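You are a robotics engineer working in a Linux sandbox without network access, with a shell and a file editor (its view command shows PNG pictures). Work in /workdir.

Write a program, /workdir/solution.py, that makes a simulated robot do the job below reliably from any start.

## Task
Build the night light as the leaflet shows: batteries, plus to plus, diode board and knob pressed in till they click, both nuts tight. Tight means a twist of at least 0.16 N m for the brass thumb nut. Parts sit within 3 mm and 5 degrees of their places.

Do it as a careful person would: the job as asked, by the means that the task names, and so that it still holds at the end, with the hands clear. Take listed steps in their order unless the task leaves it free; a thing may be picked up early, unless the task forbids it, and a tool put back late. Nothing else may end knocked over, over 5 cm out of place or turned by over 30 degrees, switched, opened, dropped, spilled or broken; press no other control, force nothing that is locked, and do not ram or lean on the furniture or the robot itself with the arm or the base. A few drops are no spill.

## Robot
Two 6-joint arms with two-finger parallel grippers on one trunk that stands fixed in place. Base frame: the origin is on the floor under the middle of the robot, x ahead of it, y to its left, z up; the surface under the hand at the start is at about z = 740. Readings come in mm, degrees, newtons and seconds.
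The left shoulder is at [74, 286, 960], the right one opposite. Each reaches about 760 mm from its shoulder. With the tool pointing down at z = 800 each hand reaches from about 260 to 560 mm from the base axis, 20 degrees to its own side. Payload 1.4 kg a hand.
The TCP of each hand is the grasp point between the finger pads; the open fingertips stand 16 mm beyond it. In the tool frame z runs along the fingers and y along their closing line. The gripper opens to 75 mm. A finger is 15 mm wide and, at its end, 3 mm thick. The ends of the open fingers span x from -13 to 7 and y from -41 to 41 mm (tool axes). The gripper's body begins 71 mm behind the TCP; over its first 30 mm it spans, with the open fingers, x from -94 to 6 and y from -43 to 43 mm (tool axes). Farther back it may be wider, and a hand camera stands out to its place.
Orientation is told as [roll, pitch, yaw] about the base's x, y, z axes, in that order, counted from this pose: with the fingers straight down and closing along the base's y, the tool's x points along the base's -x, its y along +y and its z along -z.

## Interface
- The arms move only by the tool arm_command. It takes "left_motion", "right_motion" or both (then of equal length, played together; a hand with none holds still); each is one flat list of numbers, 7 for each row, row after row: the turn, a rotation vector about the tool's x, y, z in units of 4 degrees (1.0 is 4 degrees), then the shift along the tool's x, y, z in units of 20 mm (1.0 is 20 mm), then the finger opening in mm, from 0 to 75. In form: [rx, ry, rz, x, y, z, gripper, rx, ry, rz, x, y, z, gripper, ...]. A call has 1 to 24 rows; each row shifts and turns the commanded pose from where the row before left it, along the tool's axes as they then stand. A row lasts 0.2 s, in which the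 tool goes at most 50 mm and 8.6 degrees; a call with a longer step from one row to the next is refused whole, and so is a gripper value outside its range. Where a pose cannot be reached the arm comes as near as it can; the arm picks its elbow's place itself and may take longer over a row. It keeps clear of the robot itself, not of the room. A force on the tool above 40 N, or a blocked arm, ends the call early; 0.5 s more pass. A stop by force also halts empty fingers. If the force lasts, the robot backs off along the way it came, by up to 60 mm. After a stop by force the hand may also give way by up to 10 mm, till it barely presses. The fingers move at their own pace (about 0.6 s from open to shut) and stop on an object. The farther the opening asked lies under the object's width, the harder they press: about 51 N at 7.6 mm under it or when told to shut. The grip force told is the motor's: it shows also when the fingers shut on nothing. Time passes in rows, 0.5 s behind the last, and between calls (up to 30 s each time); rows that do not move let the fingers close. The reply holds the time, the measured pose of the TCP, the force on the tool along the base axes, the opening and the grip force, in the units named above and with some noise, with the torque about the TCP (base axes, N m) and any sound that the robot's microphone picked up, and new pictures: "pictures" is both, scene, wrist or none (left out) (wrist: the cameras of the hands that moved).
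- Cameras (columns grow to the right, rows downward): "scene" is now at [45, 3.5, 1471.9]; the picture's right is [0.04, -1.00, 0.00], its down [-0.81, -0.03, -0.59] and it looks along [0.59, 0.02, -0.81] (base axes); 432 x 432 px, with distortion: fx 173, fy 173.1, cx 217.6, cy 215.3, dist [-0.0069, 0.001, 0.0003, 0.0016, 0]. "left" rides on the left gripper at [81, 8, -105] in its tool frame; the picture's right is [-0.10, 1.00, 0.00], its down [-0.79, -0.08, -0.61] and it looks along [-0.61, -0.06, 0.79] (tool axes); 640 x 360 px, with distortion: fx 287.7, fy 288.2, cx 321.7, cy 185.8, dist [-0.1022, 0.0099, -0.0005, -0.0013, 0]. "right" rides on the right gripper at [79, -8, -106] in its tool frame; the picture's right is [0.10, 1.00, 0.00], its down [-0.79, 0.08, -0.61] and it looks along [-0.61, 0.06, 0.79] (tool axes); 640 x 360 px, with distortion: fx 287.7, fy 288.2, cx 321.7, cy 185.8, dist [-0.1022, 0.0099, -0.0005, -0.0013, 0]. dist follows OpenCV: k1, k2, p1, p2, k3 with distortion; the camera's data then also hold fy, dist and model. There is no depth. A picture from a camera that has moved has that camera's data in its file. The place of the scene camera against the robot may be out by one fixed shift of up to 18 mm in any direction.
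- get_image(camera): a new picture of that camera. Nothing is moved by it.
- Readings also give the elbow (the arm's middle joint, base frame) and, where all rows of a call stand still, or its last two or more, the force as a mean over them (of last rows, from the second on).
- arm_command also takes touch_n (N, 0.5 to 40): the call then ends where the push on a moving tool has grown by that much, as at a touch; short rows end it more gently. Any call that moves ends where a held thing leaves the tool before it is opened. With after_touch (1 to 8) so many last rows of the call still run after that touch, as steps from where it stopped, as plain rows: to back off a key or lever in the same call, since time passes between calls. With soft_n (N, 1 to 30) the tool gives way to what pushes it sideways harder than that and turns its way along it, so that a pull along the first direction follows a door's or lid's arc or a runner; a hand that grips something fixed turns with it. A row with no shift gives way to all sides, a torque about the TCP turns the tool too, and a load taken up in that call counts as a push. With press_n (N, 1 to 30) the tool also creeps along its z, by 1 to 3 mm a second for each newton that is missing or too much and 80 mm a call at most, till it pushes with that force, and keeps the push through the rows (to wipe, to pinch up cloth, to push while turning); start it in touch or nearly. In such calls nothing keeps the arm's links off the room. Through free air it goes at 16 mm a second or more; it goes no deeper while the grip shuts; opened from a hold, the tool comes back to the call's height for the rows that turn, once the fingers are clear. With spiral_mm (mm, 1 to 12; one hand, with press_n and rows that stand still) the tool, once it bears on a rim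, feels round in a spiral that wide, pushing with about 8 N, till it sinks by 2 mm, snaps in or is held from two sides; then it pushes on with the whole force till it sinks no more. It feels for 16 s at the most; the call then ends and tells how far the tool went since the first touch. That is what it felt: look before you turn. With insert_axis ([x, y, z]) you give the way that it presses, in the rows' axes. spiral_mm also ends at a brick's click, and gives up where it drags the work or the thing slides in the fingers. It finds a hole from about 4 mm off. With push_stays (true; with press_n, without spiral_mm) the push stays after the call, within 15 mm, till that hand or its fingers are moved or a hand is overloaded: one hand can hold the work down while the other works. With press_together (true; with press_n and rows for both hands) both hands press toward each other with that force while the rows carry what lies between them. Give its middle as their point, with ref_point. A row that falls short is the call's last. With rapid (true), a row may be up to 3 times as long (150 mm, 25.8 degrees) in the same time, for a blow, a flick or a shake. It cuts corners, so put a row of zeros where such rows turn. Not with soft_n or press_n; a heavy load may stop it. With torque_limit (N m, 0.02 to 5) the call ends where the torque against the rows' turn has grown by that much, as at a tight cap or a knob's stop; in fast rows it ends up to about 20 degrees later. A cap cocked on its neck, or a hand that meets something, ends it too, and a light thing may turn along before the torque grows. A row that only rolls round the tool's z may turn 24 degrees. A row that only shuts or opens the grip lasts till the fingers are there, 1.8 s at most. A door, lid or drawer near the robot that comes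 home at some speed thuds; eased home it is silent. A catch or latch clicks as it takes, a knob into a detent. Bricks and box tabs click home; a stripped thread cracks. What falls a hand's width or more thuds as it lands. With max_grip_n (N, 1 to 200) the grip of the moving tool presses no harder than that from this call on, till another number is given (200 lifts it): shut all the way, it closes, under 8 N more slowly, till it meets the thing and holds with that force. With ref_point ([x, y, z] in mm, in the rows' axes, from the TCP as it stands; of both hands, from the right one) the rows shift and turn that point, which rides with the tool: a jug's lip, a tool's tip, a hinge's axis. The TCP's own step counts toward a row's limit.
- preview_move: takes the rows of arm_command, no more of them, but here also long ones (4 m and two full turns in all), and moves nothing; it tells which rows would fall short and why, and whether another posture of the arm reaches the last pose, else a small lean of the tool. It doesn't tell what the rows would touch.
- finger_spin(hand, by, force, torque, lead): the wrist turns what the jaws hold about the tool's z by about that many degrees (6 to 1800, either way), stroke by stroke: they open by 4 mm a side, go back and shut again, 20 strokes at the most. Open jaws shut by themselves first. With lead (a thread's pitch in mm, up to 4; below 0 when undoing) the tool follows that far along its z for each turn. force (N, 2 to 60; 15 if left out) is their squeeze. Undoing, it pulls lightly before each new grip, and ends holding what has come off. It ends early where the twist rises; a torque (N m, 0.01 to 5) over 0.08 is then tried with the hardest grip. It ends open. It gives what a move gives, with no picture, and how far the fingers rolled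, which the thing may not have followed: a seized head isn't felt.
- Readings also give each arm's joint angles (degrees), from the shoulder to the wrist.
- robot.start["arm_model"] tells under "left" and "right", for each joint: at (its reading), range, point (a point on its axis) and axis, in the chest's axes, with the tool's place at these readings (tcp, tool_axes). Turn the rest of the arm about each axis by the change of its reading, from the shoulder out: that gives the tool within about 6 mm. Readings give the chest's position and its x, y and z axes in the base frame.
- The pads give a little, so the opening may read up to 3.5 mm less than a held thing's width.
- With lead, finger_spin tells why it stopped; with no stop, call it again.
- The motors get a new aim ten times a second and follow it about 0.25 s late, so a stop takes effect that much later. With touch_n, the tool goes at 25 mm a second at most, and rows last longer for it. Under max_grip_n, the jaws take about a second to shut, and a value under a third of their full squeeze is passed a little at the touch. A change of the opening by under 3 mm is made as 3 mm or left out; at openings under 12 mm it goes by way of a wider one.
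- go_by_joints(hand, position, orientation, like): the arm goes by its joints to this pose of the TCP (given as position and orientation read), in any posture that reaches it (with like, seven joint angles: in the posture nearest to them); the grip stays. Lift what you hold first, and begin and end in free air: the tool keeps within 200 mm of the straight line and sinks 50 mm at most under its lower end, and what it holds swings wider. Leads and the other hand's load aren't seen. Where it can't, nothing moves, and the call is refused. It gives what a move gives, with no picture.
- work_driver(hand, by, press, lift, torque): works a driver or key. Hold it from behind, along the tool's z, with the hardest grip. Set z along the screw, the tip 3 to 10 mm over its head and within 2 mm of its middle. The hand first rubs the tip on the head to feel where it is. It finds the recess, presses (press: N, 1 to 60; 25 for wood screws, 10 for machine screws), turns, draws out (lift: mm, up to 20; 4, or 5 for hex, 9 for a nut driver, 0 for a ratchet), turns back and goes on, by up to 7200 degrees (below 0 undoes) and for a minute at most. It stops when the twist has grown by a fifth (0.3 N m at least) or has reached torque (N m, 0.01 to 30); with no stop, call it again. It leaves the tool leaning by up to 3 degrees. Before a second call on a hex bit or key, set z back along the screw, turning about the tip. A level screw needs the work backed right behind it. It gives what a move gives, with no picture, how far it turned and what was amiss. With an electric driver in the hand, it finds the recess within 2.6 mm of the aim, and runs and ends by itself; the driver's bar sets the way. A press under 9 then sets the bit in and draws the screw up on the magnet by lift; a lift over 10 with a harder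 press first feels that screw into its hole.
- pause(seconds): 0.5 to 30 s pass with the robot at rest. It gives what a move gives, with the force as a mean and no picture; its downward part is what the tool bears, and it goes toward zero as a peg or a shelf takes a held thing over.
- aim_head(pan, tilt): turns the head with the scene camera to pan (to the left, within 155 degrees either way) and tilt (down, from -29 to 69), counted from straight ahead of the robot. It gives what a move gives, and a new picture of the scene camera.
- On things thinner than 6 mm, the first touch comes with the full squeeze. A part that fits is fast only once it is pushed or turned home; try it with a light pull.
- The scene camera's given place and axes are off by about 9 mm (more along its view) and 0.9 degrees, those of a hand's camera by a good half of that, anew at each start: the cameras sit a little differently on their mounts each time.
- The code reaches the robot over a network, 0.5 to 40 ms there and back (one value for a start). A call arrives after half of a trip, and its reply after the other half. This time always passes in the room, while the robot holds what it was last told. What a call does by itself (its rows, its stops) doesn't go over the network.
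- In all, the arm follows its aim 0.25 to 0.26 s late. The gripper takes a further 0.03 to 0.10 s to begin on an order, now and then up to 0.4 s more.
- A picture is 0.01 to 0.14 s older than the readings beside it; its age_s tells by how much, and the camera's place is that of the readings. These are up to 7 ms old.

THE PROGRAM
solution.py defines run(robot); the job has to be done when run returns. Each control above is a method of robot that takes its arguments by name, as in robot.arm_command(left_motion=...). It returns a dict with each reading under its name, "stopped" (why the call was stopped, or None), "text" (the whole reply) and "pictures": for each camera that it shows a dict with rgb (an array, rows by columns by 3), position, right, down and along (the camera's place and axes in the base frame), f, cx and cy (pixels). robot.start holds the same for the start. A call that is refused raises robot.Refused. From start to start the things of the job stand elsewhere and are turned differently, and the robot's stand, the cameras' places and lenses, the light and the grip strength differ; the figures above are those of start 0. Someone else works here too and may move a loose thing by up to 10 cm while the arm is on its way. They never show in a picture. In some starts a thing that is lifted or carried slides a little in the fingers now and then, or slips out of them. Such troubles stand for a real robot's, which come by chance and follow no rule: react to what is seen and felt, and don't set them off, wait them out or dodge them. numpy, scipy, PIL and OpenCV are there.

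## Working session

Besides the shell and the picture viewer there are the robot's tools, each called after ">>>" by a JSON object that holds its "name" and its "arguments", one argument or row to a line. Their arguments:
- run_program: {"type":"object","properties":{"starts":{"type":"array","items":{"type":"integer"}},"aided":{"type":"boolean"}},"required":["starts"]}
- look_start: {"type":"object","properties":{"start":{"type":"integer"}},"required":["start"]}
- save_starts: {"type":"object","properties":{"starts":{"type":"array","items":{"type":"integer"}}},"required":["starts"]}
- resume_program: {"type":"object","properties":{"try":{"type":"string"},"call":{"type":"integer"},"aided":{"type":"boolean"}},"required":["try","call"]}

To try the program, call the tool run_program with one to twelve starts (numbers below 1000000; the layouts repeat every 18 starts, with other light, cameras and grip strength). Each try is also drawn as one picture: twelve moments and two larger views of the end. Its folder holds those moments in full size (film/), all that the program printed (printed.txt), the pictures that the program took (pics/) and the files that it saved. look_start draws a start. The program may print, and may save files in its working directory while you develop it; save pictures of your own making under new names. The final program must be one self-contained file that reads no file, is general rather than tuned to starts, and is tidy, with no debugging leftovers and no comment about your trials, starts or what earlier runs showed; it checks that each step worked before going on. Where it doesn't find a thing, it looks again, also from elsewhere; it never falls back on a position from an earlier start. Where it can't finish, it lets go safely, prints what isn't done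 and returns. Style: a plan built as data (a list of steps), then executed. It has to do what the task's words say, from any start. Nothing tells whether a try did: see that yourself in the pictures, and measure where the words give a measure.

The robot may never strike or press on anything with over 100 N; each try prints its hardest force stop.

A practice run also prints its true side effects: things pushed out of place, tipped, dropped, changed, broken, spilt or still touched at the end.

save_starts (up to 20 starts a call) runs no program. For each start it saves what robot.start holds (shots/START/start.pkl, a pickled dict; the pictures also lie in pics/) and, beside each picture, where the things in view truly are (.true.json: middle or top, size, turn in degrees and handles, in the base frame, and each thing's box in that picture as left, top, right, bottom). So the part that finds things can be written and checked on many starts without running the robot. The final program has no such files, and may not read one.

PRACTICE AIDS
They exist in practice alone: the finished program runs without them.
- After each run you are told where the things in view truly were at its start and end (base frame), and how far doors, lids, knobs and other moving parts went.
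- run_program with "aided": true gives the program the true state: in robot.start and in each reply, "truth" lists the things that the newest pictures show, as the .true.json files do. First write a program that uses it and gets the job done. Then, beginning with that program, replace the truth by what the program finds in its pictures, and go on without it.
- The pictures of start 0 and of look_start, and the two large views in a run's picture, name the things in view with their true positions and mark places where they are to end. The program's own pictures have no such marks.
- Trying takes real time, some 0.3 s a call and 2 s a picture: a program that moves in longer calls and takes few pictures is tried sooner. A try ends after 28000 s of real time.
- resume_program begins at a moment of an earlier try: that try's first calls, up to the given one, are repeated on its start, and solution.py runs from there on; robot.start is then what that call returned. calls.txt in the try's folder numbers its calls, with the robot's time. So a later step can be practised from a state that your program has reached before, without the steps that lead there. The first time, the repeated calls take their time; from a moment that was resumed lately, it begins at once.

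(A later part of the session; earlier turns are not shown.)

```bash
cd /workdir && cat src/m9_plan.py
```

```text
# ----------------------------------------------------------------- seating

THREAD, TIGHT = 6.5, 0.22
AIMS = [(0, 0), (0, 0), (0.8, 0), (-0.8, 0), (0, 0.7), (0, -0.7), (0, 0), (1.6, 0), (-1.6, 0)]


class Seat:
    """Where a part belongs on the base.

    It may be turned by any of the turns. It meets its guides at the given points of its own, drop
    millimetres above its place. It is on them once it has sunk by the catch, no more than play aside.
    """

    def __init__(self, place, turns, drop, guides, catch=3.0, play=4.0):
        self.places, self.guides = np.array([place @ rz(turn) for turn in turns]), np.array(guides, float)
        self.drop, self.catch, self.play = drop, catch, play


class Landing:
    """Brings the part in a hand down to one of the places of its seat."""

    def __init__(self, bench, arm, seat, place):
        self.bench, self.arm, self.part, self.seat, self.place = bench, arm, arm.load, seat, place

    @property
    def goal(self):
        return self.bench.base.pose @ self.place

    @property
    def gap(self):
        """How far the part is above the tops of its guides."""
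        return self.bench.offset(self.part, self.place)[2] - self.seat.drop

    @property
    def centred(self):
        return np.linalg.norm(self.bench.offset(self.part, self.place)[:2]) < self.seat.play

    @property
    def lever(self):
        """How far the part sinks for each degree of the shoulder."""
        return RAD * (np.linalg.norm((self.part.position - shoulder(self.arm.sign))[:2]) - 20)

    def guides(self):
        return moved(self.part.pose, self.seat.guides)

    def look(self):
        """Looks again after the part has borne on the base."""
        self.bench.base.loosen(ON_TABLE * 0.3)
        self.arm.strain(0.15)
        self.bench.look_at_base(self.arm)

    def land(self, finish):
        """Sets the part onto its guides, aiming anew till finish has got it home from there."""
        bench, arm = self.bench, self.arm
        bench.travel(arm, bench.tool_for(arm, self.goal, self.seat.drop + 18), picture=True)
        bench.look_at_base(arm)
        arm.heard = ""
        for aim in AIMS:
            self.hover(aim)
            self.sink()
            note("    landed", aim, bench.offset(self.part, self.place), self.gap, truth(bench, arm, self.part))  # dbg
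            if ("snap" in arm.heard or self.gap < -self.seat.catch and self.centred) and finish():
                return
            arm.glide(shifted(arm.pose, UP * max(9, 8 - self.gap)), step=5, learn=False)
            arm.anchor()
        raise Trouble(f"the {self.part.name} does not find its way into its place")

    def hover(self, aim):
        """Holds the part where the shoulder alone would swing it onto its guides, or by the aim beside them."""
        bench, arm, joints = self.bench, self.arm, (1, 3, 4, 5)

        def targets():
            return moved(bench.base.pose @ at(*aim, self.seat.drop) @ self.place, self.seat.guides)
        for count in range(4):
            for _ in range(3):
                if 2.5 < self.gap < 8 and arm.correction(self.guides(), targets(), joints)[1] < 3.5:
                    break
                touching = arm.joints_for(bench.tool_for(arm, self.goal, self.seat.drop))
                arm.glide(arm.chain(touching - (0, 5 / self.lever, 0, 0, 0, 0))[0], step=5)
            bench.look_at_base(arm)
            if not bench.steer(arm, self.guides, targets, joints, 0.5 if count else 0.3, 5):
                break
        note("    hover", bench.offset(self.part, self.place), self.gap, arm.motors.round(), arm.droop)  # dbg

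    def sink(self):
        """Lets the shoulder down till the part bears on something, and works it in if it has not sunk."""
        arm = self.arm
        sink = np.array([0, arm.friction[1] + (self.gap + max(self.seat.catch, 1) + 3) / self.lever, 0, 0, 0, 0])
        arm.play([arm.resting() + sink * share for share in (0.6, 0.75, 0.9, 1, 1)])
        note("    sunk", self.bench.offset(self.part, self.place), self.gap, arm.reply[arm.side + "_ft_force"])  # dbg
        if self.gap > -self.seat.catch - 0.5:
            self.rub(3, 2.4)
            note("    rubbed", self.bench.offset(self.part, self.place), self.gap, arm.reply[arm.side + "_ft_force"])  # dbg
        self.look()

    def rub(self, force, size):
        """Bears down and works the wrist round in a spiral, out to size times its friction."""
        arm, angles = self.arm, np.arange(15) * np.pi / 3
        middle = arm.resting() + arm.bearing(arm.joints, self.guides().mean(0), -UP * force) + arm.friction * (0, 1, 0, 0, 0, 0)
        ways = np.c_[np.zeros((15, 3)), np.cos(angles), np.sin(angles), np.cos(1.5 * angles)]
        arm.play([middle, *(middle + arm.friction * ways * np.linspace(1.3, size, 15)[:, None]), middle, middle])

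    def lower(self):
        """Slides the part down its guides. Tells whether it has got to its place."""
        bench, arm = self.bench, self.arm
        for count in range(5):
            height = self.gap + self.seat.drop
            if height < 1.5:
                break
            if count > 2:
                self.rub(6, 2)
            else:
                arm.glide(bench.tool_for(arm, self.goal, max(height - 22, -3)), step=4, learn=False)
            note("    lowered", bench.offset(self.part, self.place), arm.reply[arm.side + "_ft_force"])  # dbg
        self.look()
        misses = self.guides() - moved(self.goal, self.seat.guides)
        note("    down", misses.ravel())  # dbg
        return abs(misses).max() < 4.5 and misses[:, 2].mean() < 2.5

    def press(self):
        """Bears down on the part with growing force. Tells whether it has clicked."""
        arm = self.arm
        for force in (4, 8, 12, 17, 22, 27, 31):
            push = arm.bearing(arm.joints, self.goal[:3, 3], -UP * force)
            end = arm.resting() + push + arm.friction * np.clip(push / 1.5, -1, 1) * (0, 1, 0, 0, 0, 0)
            with contextlib.suppress(Trouble):
                arm.play([*np.linspace(arm.command, end, 4)[1:], end])
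            note("    press", force, arm.reply[arm.side + "_ft_force"], arm.pose[:3, 3], sounds(arm))  # dbg
            if "snap" in arm.heard or arm.reply["stopped"] or np.linalg.norm(arm.reply[arm.side + "_ft_force"]) > 34:
                break
        arm.play(np.linspace(arm.command, arm.resting(), 3)[1:])
        arm.strain(0.25)
        self.bench.base.loosen(ON_TABLE * 0.7)
        return "snap" in arm.heard

    def leave(self, gap=4.0):
        """Lets go of the seated part and looks at it."""
        bench, arm, part = self.bench, self.arm, self.part
        bench.fitted.add(part)
        if part.kind in LAYERS:
            bench.base.kind = STAGES[LAYERS.index(part.kind) + 1]
        bench.let_go(arm, self.goal, (0.4, 0.4, 0.4, 0.4, 0.3, 0.3), bench.base, gap)
        part.known = part.kind not in LAYERS
        bench.base.loosen(ON_TABLE * 0.5)
        bench.look_at_base(arm)
        if part.known:
            bench.view(arm).track(part, (4, 2, 6, 5, 8, 3), self.goal)
        note("  left", bench.offset(part, self.place), tilt_of(part.local), truth(bench, arm, part))  # dbg


class Spindle:
    """One hand's strokes about a post. A nut goes down as the yaw falls."""

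    def __init__(self, bench, arm, nut, seat):
        self.bench, self.arm, self.nut, self.place = bench, arm, nut, seat.places[0]
        (self.start,), (self.span,) = sweeps(arm, self.axis[None], bench.others(nut))

    @property
    def axis(self):
        return self.bench.base.pose @ self.place

    @property
    def height(self):
        return self.bench.offset(self.nut, self.place)[2]

    @property
    def yaw(self):
        middle = self.start - self.span / 2
        return middle + wrapped(yaw_of(inverse(self.axis) @ self.arm.pose @ DOWN) - middle)

    def swing(self, goal, height, force, step, **options):
        """Turns the hand about the post, bearing down with a force."""
        arm, yaws = self.arm, np.linspace(self.yaw, goal, int(abs(goal - self.yaw) / step) + 2)[1:]
        tools = nut_tool(self.axis, yaws, height)
        if arm.load:
            tools = tools @ pose(moved(inverse(nut_tool(np.eye(4), 0)), (0, 0, 0)) - self.nut.local[:3, 3])
        path = arm.joints_for(tools)
        if not np.isfinite(path).all():
            raise Trouble("the nut has got out of reach")
        arm.follow(path, np.array([arm.bearing(q, self.axis[:3, 3], -UP * force) for q in path]), False, rapid=True, **options)

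    def takes_thread(self, landing):
        """Gives the held nut a first stroke, a look and a light pull. Tells whether it stays on."""
        arm = self.arm
        self.swing(self.start - self.span, THREAD - 0.5, 2.5, 12, picture=True)
        landing.look()
        centred, before = landing.centred, arm.pose[2, 3]
        note("    turned", self.bench.offset(self.nut, self.place), self.span, truth(self.bench, arm, self.nut))  # dbg
        arm.play([arm.resting() + arm.bearing(arm.joints, self.axis[:3, 3], UP * 3.5) - arm.friction * (0, 1, 0, 0, 0, 0)] * 3)
        note("    pull", arm.pose[2, 3] - before)  # dbg
        if centred and arm.pose[2, 3] - before < 3:
            return True
        self.swing(self.start, THREAD + 10, 0, 12)
        return False

    def stroke(self, torque):
        """Goes back with open fingers, grips the nut and turns it. Tells whether the torque was reached."""
        arm, height = self.arm, self.height
        arm.play([arm.resting()] * 2, grip=42)
        arm.anchor()
        self.swing(self.start, max(height, 0), 0, 22, picture=True)
        self.bench.base.loosen(ON_TABLE * 0.4)
        self.bench.look_at_base(arm)
        arm.shut(200)
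        if abs(arm.opening - 23) > 3:
            raise Trouble("the nut is not on its post", self.nut)
        before = self.yaw
        try:
            self.swing(self.start - self.span, max(height, 0) - 0.3, 1, 16 if height > 1 else 10, torque_limit=torque)
        except Trouble:
            if "torque" not in (arm.reply["stopped"] or ""):
                raise
        self.nut.local = shifted(self.place, UP * (height - (before - self.yaw) / 360))
        note(f"    stroke {before - self.yaw:.0f} h {height:.1f} {bool(arm.reply['stopped'])}", to_twist(inverse(self.axis) @ arm.pose @ DOWN)[:3], arm.reply[arm.side + "_ft_force"], arm.reply[arm.side + "_torque"], arm.opening, arm.reply[arm.side + "_grip_force"], sounds(arm))  # dbg
        return bool(arm.reply["stopped"])


# ------------------------------------------------------------------- steps

MOVING_COST = 9.0


def fetch(bench, part, seat):
    """Takes a part in a grip that serves its seat. Gives the landing that is to follow."""
    def goals():
        return bench.base.pose @ seat.places
    if part.holder in bench.arms:
        arm = part.holder
        costs = reach_costs(arm, goals(), [arm.grasp], True, seat.drop + 18)[:, 0]
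        if arm.grasp.exact and np.isfinite(costs.min()):
            return Landing(bench, arm, seat, seat.places[costs.argmin()])
        bench.put_aside(arm)
    move = bench.carry(part, goals, seat.drop + 18)
    return Landing(bench, move.arm, seat, seat.places[abs(goals() - move.goal).sum((1, 2)).argmin()])


def stack(bench, part, seat):
    """Lowers a part over its posts or into its slot."""
    landing = fetch(bench, part, seat)
    landing.land(landing.lower)
    landing.leave()


def click_in(bench, part, seat):
    """Presses a part into its place till it clicks."""
    landing = fetch(bench, part, seat)
    landing.land(landing.press)
    landing.leave(2 if part.kind is BATTERY else 4)


def start_nut(bench, nut, seat):
    """Sets a nut onto its post and turns it into the thread."""
    landing = fetch(bench, nut, seat)
    spindle = Spindle(bench, landing.arm, nut, seat)
    landing.place = spindle.place @ rz(yaw_of(inverse(spindle.axis) @ nut_tool(spindle.axis, spindle.start) @ nut.local))
    landing.land(lambda: spindle.takes_thread(landing))
    nut.put(shifted(spindle.axis, UP * THREAD), np.full(6, 0.01), bench.base)
    landing.arm.load = None
    return spindle


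def return_to_nut(bench, nut, seat):
    """Brings open fingers round a nut that is on its post already."""
    spindle = max((Spindle(bench, arm, nut, seat) for arm in bench.arms), key=lambda spindle: spindle.span)
    arm, height = spindle.arm, max(spindle.height, 0)
    bench.travel(arm, nut_tool(spindle.axis, spindle.start, height + 25), grip=42, picture=True)
    bench.look_at_base(arm)
    arm.glide(nut_tool(spindle.axis, spindle.start, height), step=6)
    return spindle


def screw_on(bench, nut, seat):
    """Turns a nut down its post till two strokes in a row have met the torque."""
    spindle = (return_to_nut if nut.holder is bench.base else start_nut)(bench, nut, seat)
    arm, stops = spindle.arm, 0
    while stops < 2:
        if spindle.height < -4:
            raise Trouble("the nut does not get tight")
        stops = stops + 1 if spindle.stroke(TIGHT if spindle.height > -1.5 else 0.18) else 0
    arm.set_grip(42)
    if spindle.height > 2:
        raise Trouble("the nut jams on its way")
    nut.local = spindle.place
    bench.fitted.add(nut)
    arm.glide(shifted(arm.pose, UP * 26), step=7, learn=False, picture=True)
    bench.look_at_base(arm)
    note("  left", truth(bench, arm, nut))  # dbg


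def choose_station(bench, steps):
    """The pose of the base that serves the steps ahead best, or None if it is as good where it stands."""
    base = bench.base
    stations = np.r_[base.pose[None], bench.spots(base)]
    moving = bench.planner(base).estimate(stations) + MOVING_COST
    moving[0] = 0
    standing = [pane for pane in bench.all_of(*PANES) if pane.known]
    cramped = np.maximum(30 - clearance(stations, np.array([(x, 0, 70, 75) for x in (-POST_X, 0, POST_X)]), standing, False), 0) / 15
    ahead = 0
    for step in reversed(steps):
        part = step.part(bench)
        if part.known and part.holder is None:
            planner, places = bench.planner(part), step.seat.places[:1 if part.kind is NUT else None:3 if part.kind is KNOB else 1]
            costs = np.min([planner.estimate(stations @ place, step.seat.drop + 18) for place in places], 0)
            here = ahead + np.minimum(costs, 60) + cramped
            note(f"    station {part.name} now {costs[0]:.1f} best {costs.min():.1f}")  # dbg
            ahead = here if step is steps[0] or step.kind in PANES[1:] else np.minimum(here, here.min() + MOVING_COST + 4)
    best = np.argmin(moving + ahead)
    note(f"  station {len(stations)} {to_twist(stations[best])} {(moving + ahead)[[0, best]]}")  # dbg
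    return stations[best] if best else None


def bring_base_within_reach(bench, steps):
    station = choose_station(bench, steps)
    if station is not None:
        move = bench.carry(bench.base, lambda: station[None])
        bench.lay_down(move.arm, station)
        bench.tried[bench.base].pop()


# -------------------------------------------------------------------- plan

class Step(NamedTuple):
    text: str
    action: Callable
    kind: Kind
    number: int
    seat: Seat

    def part(self, bench):
        return bench.all_of(self.kind)[self.number]


def seat_of_battery(y):
    return Seat(at(CLIP_X, y, CLIP_FLOOR + 7), (0,), 10.3, [(-25, 0, -7), (25, 0, -7)], 1)


def seat_of_layer(count, turns, top=POST_TOP):
    return Seat(at(z=DECK + count * LAYER), turns, top - DECK - count * LAYER, [(-POST_X, 0, 0), (POST_X, 0, 0)], top - POST_TOP + 3)


def seat_of_nut(x):
    return Seat(at(x, 0, DECK + 3 * LAYER), range(0, 360, 30), POST_TOP - DECK - 3 * LAYER, [(0, 0, 0)], -2, 1.8)


def seat_of_pane(y):
    return Seat(at(SLOT_X, y, DECK + 3 * LAYER - 18), (0,), 18, [(-39, 0, 0), (39, 0, 0)])


PLAN = [
    Step("first battery, plus to plus", click_in, BATTERY, 0, seat_of_battery(CLIP_Y)),
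    Step("second battery, plus to plus", click_in, BATTERY, 1, seat_of_battery(-CLIP_Y)),
    Step("diode board", click_in, DIODE, 0, Seat(at(SLOT_X, 0, DECK), (0, 180), 8.5, [(-35, 0, 0), (35, 0, 0)], 2)),
    Step("walnut frame", stack, WALNUT_FRAME, 0, seat_of_layer(0, (0, 180))),
    Step("white frame", stack, WHITE_FRAME, 0, seat_of_layer(1, (0, 180))),
    Step("top plate", stack, TOP, 0, seat_of_layer(2, (0,), SHAFT_TOP)),
    Step("first nut", screw_on, NUT, 0, seat_of_nut(POST_X)),
    Step("second nut", screw_on, NUT, 1, seat_of_nut(-POST_X)),
    Step("knob", click_in, KNOB, 0, Seat(at(SHAFT_X, 0, 45.5), range(0, 360, 30), 9.5, [(0, 0, 0)])),
    Step("orange pane", stack, ORANGE_PANE, 0, seat_of_pane(-SLOT_PITCH)),
    Step("green pane", stack, GREEN_PANE, 0, seat_of_pane(0)),
    Step("blue pane", stack, BLUE_PANE, 0, seat_of_pane(SLOT_PITCH)),
]
TRIES = 7


def recover(bench, trouble, thorough):
    """Gets the hands clear after a mishap, and finds again what may have moved."""
    for arm in bench.arms:
        bench.free(arm)
    lost = getattr(trouble, "lost", None)
    if lost:
        lost.forget()
    for arm in bench.arms:
        if arm.load and arm.load.kind not in PANES and (lost is not bench.base or thorough):
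            bench.locate([bench.base])
            bench.put_aside(arm)
    if thorough:
        for thing in bench.loose():
            thing.forget()
        bench.locate(bench.loose())


def execute(bench, steps):
    """Does the first of the steps, trying anew after mishaps. Tells whether it is done."""
    step, trouble, missing = steps[0], None, False
    part = step.part(bench)
    for count in range(TRIES):
        try:
            note(f"== {step.text} try {count} call {bench.robot.n} t {max(arm.reply['time_s'] for arm in bench.arms):.0f}")  # dbg
            if trouble:
                recover(bench, trouble, thorough=missing or count % 3 == 0)
            if part in bench.fitted:
                return True
            if bench.table is None:
                bench.locate(bench.loose())
            bench.locate([bench.base, part])
            missed_before, missing = missing, not (bench.base.known and part.known)
            if missing and missed_before:
                break
            if missing:
                raise Trouble(f"the {part.name if bench.base.known else 'base'} is nowhere to be seen")
            bench.measure_table()
            if step.kind not in PANES[1:] and not any(arm.load for arm in bench.arms):
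                bring_base_within_reach(bench, steps)
            step.action(bench, part, step.seat)
            return True
        except (Trouble, bench.robot.Refused) as mishap:
            trouble = mishap
            print(f"{step.text}: {trouble}")
            note(f"TROUBLE call {bench.robot.n}: {trouble}")  # dbg
    return part in bench.fitted


def withdraw(bench):
    """Lays down whatever is still held and takes the hands away."""
    for arm in bench.arms:
        for action in (bench.free, bench.put_aside, bench.park):
            with contextlib.suppress(Trouble, bench.robot.Refused):
                if arm.load if action == bench.put_aside else not arm.parked:
                    action(arm)


def run(robot):
    bench, steps = Bench(robot), list(PLAN)
    while steps and execute(bench, steps):
        steps.pop(0)
    withdraw(bench)
    print("Not done: " + "; ".join(step.text for step in steps) if steps else "The night light is built.")
```

```bash
cd /workdir && cat src/m1_geometry.py src/m2_shapes.py src/m3_parts.py
```

```text
"""Builds the night light kit with two soft arms and their wrist cameras.

Lengths are in millimetres, angles in degrees, forces in newtons. Poses are 4x4
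matrices, twists are [shift, turn]. One Kalman filter holds the errors of both
arms and cameras and the poses of all things; it is fed by fitting edge models
to the pictures. The job itself is the list PLAN at the end of the file.
"""
import contextlib
import functools
import itertools
from typing import Callable, NamedTuple

import cv2
import numpy as np
from scipy.optimize import linprog

RAD = np.pi / 180
TABLE_Z = 740.0
UP = np.array([0.0, 0.0, 1.0])


class Trouble(Exception):
    """A step did not work out; lost is a thing that has to be looked for anew."""

    def __init__(self, message, lost=None):
        super().__init__(message)
        self.lost = lost


# ---------------------------------------------------------------- geometry

def pose(shift=(0, 0, 0), turn=(0, 0, 0)):
    T = np.eye(4)
    T[:3, :3] = cv2.Rodrigues(np.asarray(turn, float) * RAD)[0]
    T[:3, 3] = shift
    return T


def rx(angle):
    return pose(turn=(angle, 0, 0))


def ry(angle):
    return pose(turn=(0, angle, 0))


def rz(angle):
    return pose(turn=(0, 0, angle))


def at(x=0.0, y=0.0, z=0.0, yaw=0.0):
    return pose((x, y, z), (0, 0, yaw))


def from_twist(twist):
    return pose(twist[:3], twist[3:6])


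def to_twist(T):
    return np.r_[T[:3, 3], cv2.Rodrigues(np.ascontiguousarray(T[:3, :3]))[0].ravel() / RAD]


def inverse(T):
    out = np.eye(4)
    out[:3, :3] = T[:3, :3].T
    out[:3, 3] = -T[:3, :3].T @ T[:3, 3]
    return out


def moved(T, points):
    return np.asarray(points, float) @ T[:3, :3].T + T[:3, 3]


def shifted(T, shift):
    out = T.copy()
    out[..., :3, 3] += shift
    return out


def adjoint(T):
    """Carries a twist from the frame T into the frame that T is given in."""
    out = np.zeros((6, 6))
    out[:3, :3] = out[3:, 3:] = T[:3, :3]
    out[:3, 3:] = RAD * np.cross(T[:3, 3], T[:3, :3].T).T
    return out


def yaw_of(T):
    return np.arctan2(T[1, 0], T[0, 0]) / RAD


def tilt_of(T):
    return np.arccos(np.clip(T[2, 2], -1, 1)) / RAD


def wrapped(angle):
    return (angle + 180) % 360 - 180


def unit(v):
    v = np.asarray(v, float)
    return v / (np.linalg.norm(v, axis=-1, keepdims=True) + 1e-12)


# -------------------------------------------------------------- kinematics

DOWN = ry(180)
WRIST_TO_TCP = np.array([44.0, 0.0, 166.3])
FLANGE_TO_TOOL = DOWN @ pose(WRIST_TO_TCP)
UPPER_ARM, FOREARM, FOREARM_BEND, WRIST_LINK = 264.0, np.hypot(245, 60), np.arctan2(60, 245), 74.0
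JOINT_LOW = np.array([-140.0, -22, 20, -86, 10, -116])
JOINT_HIGH = np.array([160.0, 112, 168, 86, 170, 116])
STAND_FRONT, STAND_TOP = 167.0, 866.0
HAND_CORNERS = np.array([(x, way * y, z) for way in (1, -1) for x, y, z in (
    (7, 45, 16), (7, 52, -45), (-15, 45, 0), (-35, 48, -20), (-55, 52, -35), (-75, 52, -44), (-98, 52, -48),
    (66, 22, -88), (96, 22, -88), (96, 22, -122))], float)
STIFFNESS = np.array([80.0, 80, 80, 10, 10, 10]) * RAD


def shoulder(sign):
    return np.array([60.0, 300.0 * sign, 960.0])


def read_pose(reply, side):
    roll, pitch, yaw = reply[side + "_orientation"]
    return pose(reply[side + "_position"]) @ rz(yaw) @ ry(pitch) @ rx(roll) @ DOWN


def pose_reading(T):
    """The position and the orientation that a tool pose reads as."""
    R = T @ DOWN
    angles = np.array([np.arctan2(R[2, 1], R[2, 2]), -np.arcsin(R[2, 0]), np.arctan2(R[1, 0], R[0, 0])]) / RAD
    return {"position": T[:3, 3].tolist(), "orientation": angles.tolist()}


def hinge(shift, axis, angle):
    """Poses that shift and then turn about a coordinate axis, for angles of any shape."""
    T = np.zeros(np.shape(angle) + (4, 4)) + np.eye(4)
    i, j = (axis + 1) % 3, (axis + 2) % 3
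    T[..., i, i] = T[..., j, j] = np.cos(angle * RAD)
    T[..., j, i], T[..., i, j], T[..., :3, 3] = np.sin(angle * RAD), -np.sin(angle * RAD), shift
    return T


def chain(sign, q):
    """The tool's pose, and a point and the axis of each joint, for joint angles of any leading shape."""
    links = ((shoulder(sign), 2, -sign, 0), ((20, 0, 0), 1, 1, 0), ((0, 0, UPPER_ARM), 1, 1, 90),
             ((245, 0, 60), 1, 1, 90), ((0, 0, -WRIST_LINK), 0, sign, 90), ((0, 0, 0), 2, sign, 0))
    T, points, axes = np.eye(4), [], []
    for angle, (shift, axis, way, zero) in zip(np.moveaxis(q, -1, 0), links):
        T = T @ hinge(shift, axis, way * (angle - zero))
        points.append(T[..., :3, 3])
        axes.append(way * T[..., :3, axis])
    return T @ FLANGE_TO_TOOL, np.stack(points, -2), np.stack(axes, -2)


def joints_for(sign, T):
    """Joint angles for tool poses of any leading shape; NaN where out of reach."""
    R = T[..., :3, :3]
    w = T[..., :3, 3] - R @ WRIST_TO_TCP - shoulder(sign)
    swing = np.arctan2(w[..., 1], w[..., 0])
    c, s = np.cos(swing)[..., None], np.sin(swing)[..., None]
    M = R @ DOWN[:3, :3]
    ahead, across = c * M[..., 0, :] + s * M[..., 1, :], c * M[..., 1, :] - s * M[..., 0, :]
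    pitch = np.arctan2(ahead[..., 2], M[..., 2, 2])
    lean = np.arcsin(np.clip(-across[..., 2], -1, 1))
    roll = np.arctan2(across[..., 0], across[..., 1])
    out = np.hypot(w[..., 0], w[..., 1]) + WRIST_LINK * np.sin(pitch) - 20
    up = w[..., 2] + WRIST_LINK * np.cos(pitch)
    cosine = (out ** 2 + up ** 2 - UPPER_ARM ** 2 - FOREARM ** 2) / (2 * UPPER_ARM * FOREARM)
    bend = np.where(abs(cosine) < 1, np.arccos(np.clip(cosine, -1, 1)), np.nan)
    q2 = np.arctan2(out, up) - np.arctan2(FOREARM * np.sin(bend), UPPER_ARM + FOREARM * np.cos(bend))
    q3 = bend + FOREARM_BEND
    return np.stack([-sign * swing, q2, q3, pitch + np.pi - q2 - q3,
                     np.pi / 2 + sign * lean, sign * roll], -1) / RAD


def read_motors(reply, side, sign):
    """The joint angles that agree best with both the rounded angles and the rounded pose of a reply."""
    q = np.delete(reply[side + "_joint angles"], 2)
    (tool, points, axes), T = chain(sign, q), read_pose(reply, side)
    J = np.c_[RAD * np.cross(axes, tool[:3, 3] - points), axes]
    miss = np.r_[(T - tool)[:3, 3], to_twist(T @ inverse(tool))[3:]]
    return q + np.linalg.solve(J @ J.T + np.eye(6), J @ miss)


def joint_room(q):
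    """Degrees left to the nearest joint limit."""
    return np.nan_to_num(np.minimum(q - JOINT_LOW, JOINT_HIGH - q), nan=-99).min(-1)


def stand_gap(sign, q, sink=0.0):
    """How far the hand stays from the robot's own stand, even if it is sent lower by sink."""
    tool = chain(sign, q)[0]
    corners = HAND_CORNERS @ np.swapaxes(tool[..., :3, :3], -1, -2) + tool[..., None, :3, 3]
    return np.maximum(corners[..., 0] - STAND_FRONT, corners[..., 2] - sink - STAND_TOP).min(-1)


def weight_torques(sign, q):
    """Roughly the torques (N m) that the arm's own weight puts on joints 2 to 5."""
    tool, points, axes = chain(sign, q)
    masses = ((1.0, moved(tool, (-44, 0, -110)), 5), (0.8, points[3], 3), (1.2, points[2], 2))
    out = np.zeros(6)
    for mass, centre, last in masses:
        out[:last] += (axes * np.cross(centre - points, (0, 0, -9.8e-3 * mass))).sum(1)[:last]
    return out[1:5]


# ------------------------------------------------------------- edge models
# A shape gives the edges that show from an eye point, one row for each sample:
# position, tangent, outward direction, and the colour in which the inside is
# richer than the outside.

DARK, LIGHT, GREY = (-1, -1, -1), (1, 1, 1), (-1, -0.3, 0.3)
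WHITE, WOOD, WALNUT = (0, 0.3, 1), (1, 1, 0.5), (1, 0.2, -0.6)
YELLOW, BRASS, ORANGE = (0.6, 0.5, -1), (0.25, 0.1, -1), (0.6, -0.1, -1)
BLUE, GREEN = (-1, -0.4, 0.8), (-1, 0.5, -0.6)


def rounded(half_x, half_y, radius=0.0, centre=(0, 0), step=3.0):
    """Points and outward normals along a rectangle with round corners."""
    points, normals = [], []
    for normal, reach, half in (((1, 0), half_x, half_y), ((0, 1), half_y, half_x),
                                ((-1, 0), half_x, half_y), ((0, -1), half_y, half_x)):
        normal, along = np.array(normal, float), np.array([-normal[1], normal[0]], float)
        count = int(round(2 * (half - radius) / step))
        for s in (np.arange(count) + 0.5) / max(count, 1) * 2 - 1:
            points.append(normal * reach + along * s * (half - radius))
            normals.append(normal)
        count = max(3, int(round(radius * np.pi / 2 / step))) if radius else 0
        for angle in (np.arange(count) + 0.5) / max(count, 1) * np.pi / 2:
            out = normal * np.cos(angle) + along * np.sin(angle)
            points.append(normal * (reach - radius) + along * (half - radius) + out * radius)
            normals.append(out)
    return np.array(points) + centre, np.array(normals)


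def circle(radius, centre=(0, 0), step=2.0):
    return rounded(radius, radius, radius, centre, step)


def polygon(corners, step=3.0):
    """Points and outward normals along an open, counter-clockwise chain of corners."""
    points, normals = [], []
    for a, b in zip(np.array(corners[:-1], float), np.array(corners[1:], float)):
        count = max(1, int(np.linalg.norm(b - a) / step))
        for s in (np.arange(count) + 1) / (count + 1):
            points.append(a + (b - a) * s)
            normals.append(unit([b[1] - a[1], a[0] - b[0]]))
    return np.array(points), np.array(normals)


def stroke(half_x, half_y, centre, count=3):
    """Points and outward normals on the two sides of a stroke along y."""
    points = [(way * half_x, y) for way in (1, -1) for y in np.linspace(-half_y, half_y, count)]
    return np.array(points) + centre, np.sign(points) * (1, 0)


def inward(outline):
    return outline[0], -outline[1]


def flat_edges(outline, z, colour):
    points, normals = outline
    zero = np.zeros(len(points))
    return np.c_[points, zero + z, -normals[:, 1], normals[:, 0], zero, normals, zero,
                 np.tile(unit(colour), (len(points), 1))]


def mark(outline, z, colour):
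    """An outline that shows whole on a top face."""
    edges = flat_edges(outline, z, colour)
    return lambda eye: edges


def prism(outline, bottom, top, colour):
    """The silhouette of an upright wall of one colour."""
    low, high = flat_edges(outline, bottom, colour), flat_edges(outline, top, colour)

    def seen(eye):
        facing = (unit(eye - high[:, :3]) * high[:, 6:9]).sum(1)
        near, far = (low, high) if eye[2] > (bottom + top) / 2 else (high, low)
        return np.r_[near[facing > 0.06], far[facing < 0]]
    return seen


def brink(outline, z, colour, least=0.1):
    """The upper edge of a wall, where that wall shows."""
    edges = flat_edges(outline, z, colour)
    return lambda eye: edges[(unit(eye - edges[:, :3]) * edges[:, 6:9]).sum(1) > least]


def rod(start, end, radius, colour, step=2.0):
    """The two side lines of a cylinder."""
    start, end = np.array(start, float), np.array(end, float)
    axis, count = unit(end - start), max(2, int(np.linalg.norm(end - start) / step))
    spine = start + (end - start) * ((np.arange(count) + 0.5) / count)[:, None]

    def seen(eye):
        toward = eye - start - axis * ((eye - start) @ axis)
        sine = radius / max(np.linalg.norm(toward), radius * 1.01)
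        sides = [unit(toward) * sine + np.cross(axis, unit(toward)) * way * np.sqrt(1 - sine ** 2)
                 for way in (1, -1)]
        return np.concatenate([np.c_[spine + out * radius, np.tile(np.r_[axis, out, unit(colour)], (count, 1))]
                               for out in sides])
    return seen


def turned(T, shape):
    """A shape that is given in the frame T."""
    back = inverse(T)

    def seen(eye):
        e = shape(moved(back, eye))
        return np.c_[moved(T, e[:, :3]), e[:, 3:6] @ T[:3, :3].T, e[:, 6:9] @ T[:3, :3].T, e[:, 9:]]
    return seen


def box(x, y, z):
    return np.array([x, y, z], float).T


# The outer front edge and the inner back edge of a finger, from its tip on:
# tool x, distance from the pad's plane, tool z.
FINGER_FRONT = np.array([(6.7, 2.8, 15.8), (7.0, 7.4, -11.4), (8.6, 16.0, -36.5)])
FINGER_BACK = np.array([(-3.9, 0.2, 16.6), (-17.7, 0.2, 1.1), (-46.8, 2.0, -32.0)])


def finger_edges(opening):
    rows = []
    for way in (1, -1):
        def place(p):
            return np.array([p[0], way * (p[1] + opening / 2), p[2]])
        tip = [FINGER_FRONT[0] * (1, 0.35, 1), FINGER_FRONT[0] * (1, 0.65, 1)]
        lines = [(tip, (0, 0, 1), 3), (FINGER_FRONT[0:2], (0, way, 0), 12), (FINGER_FRONT[1:3], (0, way, 0), 16)]
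        if opening > 28:
            lines += [(FINGER_BACK[0:2], (0, -way, 0), 12), (FINGER_BACK[1:3], (0, -way, 0), 12)]
        for (a, b), out, count in lines:
            a, b = place(a), place(b)
            rows += [np.r_[a + (b - a) * s, unit(b - a), out, unit(DARK)] for s in np.linspace(0.12, 0.88, count)]
    return np.array(rows)


def finger_corners(opening, way):
    """Corners of the two convex pieces of a finger."""
    inner = FINGER_FRONT * (1, 0, 1)
    root = [(7, 30, -52), (7, 0, -52), (-90, 0, -48), (-90, 25, -48)]
    pieces = (np.r_[FINGER_FRONT[:2], inner[:2], FINGER_BACK[:2]],
              np.r_[FINGER_FRONT[1:], inner[1:], FINGER_BACK[1:], root])
    return [(piece + (0, opening / 2, 0)) * (1, way, 1) for piece in pieces]


# ------------------------------------------------------------------- parts
# Every part has its origin in the middle of its underside, with x along its
# length; a battery has it in its centre, with x toward the plus end.

FEET, BASE_WEIGHT = 3.0, 7.0
SLATE_TOP, DECK, LAYER = 7.75, 14.55, 10.0
POST_X, POST_TOP, SHAFT_X, SHAFT_TOP = 104.0, 52.0, -24.0, 55.0
SLOT_X, SLOT_PITCH = 40.0, 16.0
CLIP_X, CLIP_Y, CLIP_FLOOR = -62.0, 11.5, 18.2
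RAIL_TOP = 16.0
PLATE, WINDOW = rounded(117, 29, 10.3), inward(rounded(92, 23.1))


class Kind:
    """What one sort of thing looks like, and the boxes that it fills."""

    def __init__(self, name, shapes, solids, spins=None):
        self.name, self.shapes, self.solids, self.spins = name, shapes, np.array(solids), spins
        self.low, self.high = self.solids[:, 0].min(0), self.solids[:, 1].max(0)
        self.corners = np.array(list(itertools.product(*zip(self.low, self.high))))

    def edges(self, eye):
        return np.concatenate([shape(eye) for shape in self.shapes])


def post_holes():
    return [mark(circle(3.05, (x, 0), 1.5), LAYER, DARK) for x in (-POST_X, POST_X)]


def slots(z):
    return [mark(rounded(40, 1.95, 0, (SLOT_X, y), 2.5), z, DARK) for y in (-SLOT_PITCH, 0, SLOT_PITCH)]


def ring_solids(bottom, top):
    return ([box((-92, 92), ys, (bottom, top)) for ys in ((-29, -23), (23, 29))]
            + [box(xs, (-29, 29), (bottom, top)) for xs in ((-117, -92), (92, 117))])


def base_kind(layers):
    """The base with so many of its three layers on it."""
    top = DECK + layers * LAYER
    shapes = [prism(rounded(125, 45), -0.4, SLATE_TOP, DARK)]
    shapes += [mark(stroke(1.1, 1.6, (x, -37)), 8.5, LIGHT) for x in (-24, -13, -9, -4.1, 3.1, 9.5, 20.6, 24.6, 29.5)]
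    shapes += [[mark(PLATE, top, WALNUT)],
               [mark(PLATE, top, WALNUT), brink(WINDOW, top, LIGHT)],
               [prism(rim, top - LAYER, top, WHITE) for rim in (PLATE, WINDOW)],
               [mark(PLATE, top, WOOD), *slots(top), brink(PLATE, top - LAYER, DARK, 0.3), brink(PLATE, top - 2 * LAYER, LIGHT, 0.3)]][layers]
    solids = [box((-125, 125), (-45, 45), (-FEET, SLATE_TOP)), box((-28, -20), (-4, 4), (DECK, SHAFT_TOP)),
              box((-117, 117), (-29, 29), (SLATE_TOP, top if layers == 3 else DECK))]
    solids += [box((x - 3, x + 3), (-3, 3), (DECK, POST_TOP)) for x in (-POST_X, POST_X)]
    if layers < 3:
        shapes += [prism(rounded(6.5, 6.5, 0, (SHAFT_X - 0.4, 0), 2), DECK, 27.2, GREEN)]
        solids += [box((-31, -17), (-7, 7), (DECK, 27))]
        solids += [box((x - 1, x + 1), (y - 5, y + 5), (DECK, 28.5)) for x in (-89, -35) for y in (-CLIP_Y, CLIP_Y)]
        solids += [box((-66, -58), (y - 2, y + 2), (DECK, 30)) for y in (-20.5, -2.2, 2.2, 20.5)]
        solids += ring_solids(DECK, top) if layers else []
    for y in () if layers else (-CLIP_Y, CLIP_Y):
        shapes += [mark(rounded(3.9, 1.3, 0, (-79, y), 2), DECK, LIGHT), mark(stroke(1.2, 2.5, (-45, y + 0.6), 2), DECK, LIGHT),
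                   mark(stroke(3.5, 0.3, (-45, y + 0.6), 2), DECK, LIGHT), prism(stroke(8, 5, (CLIP_X, y), 5), DECK, CLIP_FLOOR, GREY)]
    return Kind("base", shapes, solids)


def frame_kind(name, whole, face=None):
    shapes = [prism(rim, 0, LAYER, whole) for rim in (PLATE, WINDOW)] + [brink(rim, LAYER, face) for rim in (PLATE, WINDOW) if face]
    return Kind(name, shapes + post_holes(), ring_solids(0, LAYER))


def top_kind():
    shapes = [mark(PLATE, LAYER, WOOD), mark(circle(4.3, (SHAFT_X, 0), 1.5), LAYER, DARK)]
    return Kind("top plate", shapes + slots(LAYER) + post_holes(), [box((-117, 117), (-29, 29), (0, LAYER))])


def diode_kind():
    lamps = [mark(rounded(2.2, 2.2, 0, (x, y), 4), 10.6, YELLOW) for x in (-32, -16, 0, 16, 32) for y in (-16, 0, 16)]
    return Kind("diode board", lamps + [mark(rounded(48, 21, 3.5), 10, WHITE)], [box((-48, 48), (-21, 21), (0, 10))])


def battery_kind():
    lying = ry(90)

    def rim(x, colour, way, on_skyline):
        """The arc of the mantle at x, with the colour on its side against the way."""
        ring = flat_edges(circle(7, step=1.5), 0, colour)
        radial = ring[:, 6:9] @ lying[:3, :3].T
        edges = np.c_[radial * 6.75 + (x, 0, 0), np.cross((1, 0, 0), radial), np.tile((way, 0, 0), (len(ring), 1)), ring[:, 9:]]

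        def seen(eye):
            facing = (unit(eye - edges[:, :3]) * radial).sum(1)
            if on_skyline and (eye[0] - x) * way > 0:
                return np.c_[edges[:, :6], radial, edges[:, 9:]][facing < -0.35]
            return edges[facing > 0.35]
        return seen
    shapes = [rod((-24, 0, 0), (8, 0, 0), 6.85, BLUE), rod((11, 0, 0), (23, 0, 0), 7.2, WHITE),
              rim(-25, BLUE, -1, True), rim(9.7, BLUE, 1, False), rim(23.8, WHITE, 1, True)]
    return Kind("battery", shapes, [box((-25, 25), (-7, 7), (-7, 7))], spins=0)


def round_kind(name, radius, bottom, top, colour):
    shapes = [prism(circle(radius, step=1.0), bottom, top, colour), rod((0, 0, bottom + 1), (0, 0, top - 1), radius + 0.1, colour)]
    return Kind(name, shapes, [box((-radius, radius), (-radius, radius), (0, 14))], spins=2)


def pane_kind(name, colour, half_outline):
    """A pane stands in its x-z plane; the outline runs up its +x side from the shoulder."""
    corners = half_outline + [(-x, z) for x, z in half_outline[-2::-1]]
    upright = rx(90)
    rim = polygon(half_outline, 1)[0]
    levels = np.r_[18, np.linspace(half_outline[1][1], half_outline[-1][1], 7)]
    slabs = [(rim[rim[:, 1] > low + 2, 0].max(), (low, high)) for low, high in itertools.pairwise(levels)]
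    return Kind(name, [turned(upright, prism(polygon(corners), -2, 2, colour))],
                [box((-half, half), (-2, 2), zs) for half, zs in [(39, (0, 18)), *slabs]])


STAGES = [base_kind(layers) for layers in range(4)]
BASE, TOP, DIODE, BATTERY = STAGES[0], top_kind(), diode_kind(), battery_kind()
WALNUT_FRAME = frame_kind("walnut frame", DARK, LIGHT)
WHITE_FRAME = frame_kind("white frame", WHITE)
LAYERS = [WALNUT_FRAME, WHITE_FRAME, TOP]
NUT = round_kind("nut", 11.55, 3.7, 13.4, BRASS)
KNOB = round_kind("knob", 9.65, -0.6, 13.1, DARK)
SUN = [(27 * np.cos(a * RAD), 32 + 27 * np.sin(a * RAD)) for a in range(0, 91, 10)]
ORANGE_PANE = pane_kind("orange pane", ORANGE, [(46, 18), (46, 31)] + SUN)
GREEN_PANE = pane_kind("green pane", GREEN, [(46, 18), (46, 46.5), (33, 78), (21, 52), (0, 94)])
BLUE_PANE = pane_kind("blue pane", BLUE, [(46, 18), (46, 82), (32, 104), (22, 94), (0, 128)])
PANES = [ORANGE_PANE, GREEN_PANE, BLUE_PANE]
PANE_BOARD = Kind("pane board",
                  [mark(polygon([(-135, -8), (-135, -122)], 4), 6, WALNUT), mark(polygon([(-127, -130), (127, -130)], 4), 6, WALNUT),
                   mark(polygon([(135, -122), (135, -8)], 4), 6, WALNUT), mark(polygon([(135, 8), (135, 122)], 4), 20, WALNUT),
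                   mark(polygon([(127, 130), (-127, 130)], 4), 20, WALNUT), mark(polygon([(-135, 122), (-135, 8)], 4), 20, WALNUT),
                   brink(polygon([(-127, 0), (127, 0)], 4), 20, LIGHT)],
                  [box((-135, 135), (-130, 130), (0, 6)), box((-135, 135), (0, 130), (0, 20))]
                  + [box((-99, -79), (y - 1.5, y + 1.5), (0, 10)) for y in (-40, -60, -90, -110)])
FRAME_BOARD = Kind("frame board", [mark(rounded(135, 130, 8, step=4), 6, WALNUT)],
                   [box((-135, 135), (-130, 130), (0, 6))] + [box((x - 5, x + 5), (-126, 126), (0, RAIL_TOP)) for x in (-96, 96)])
```

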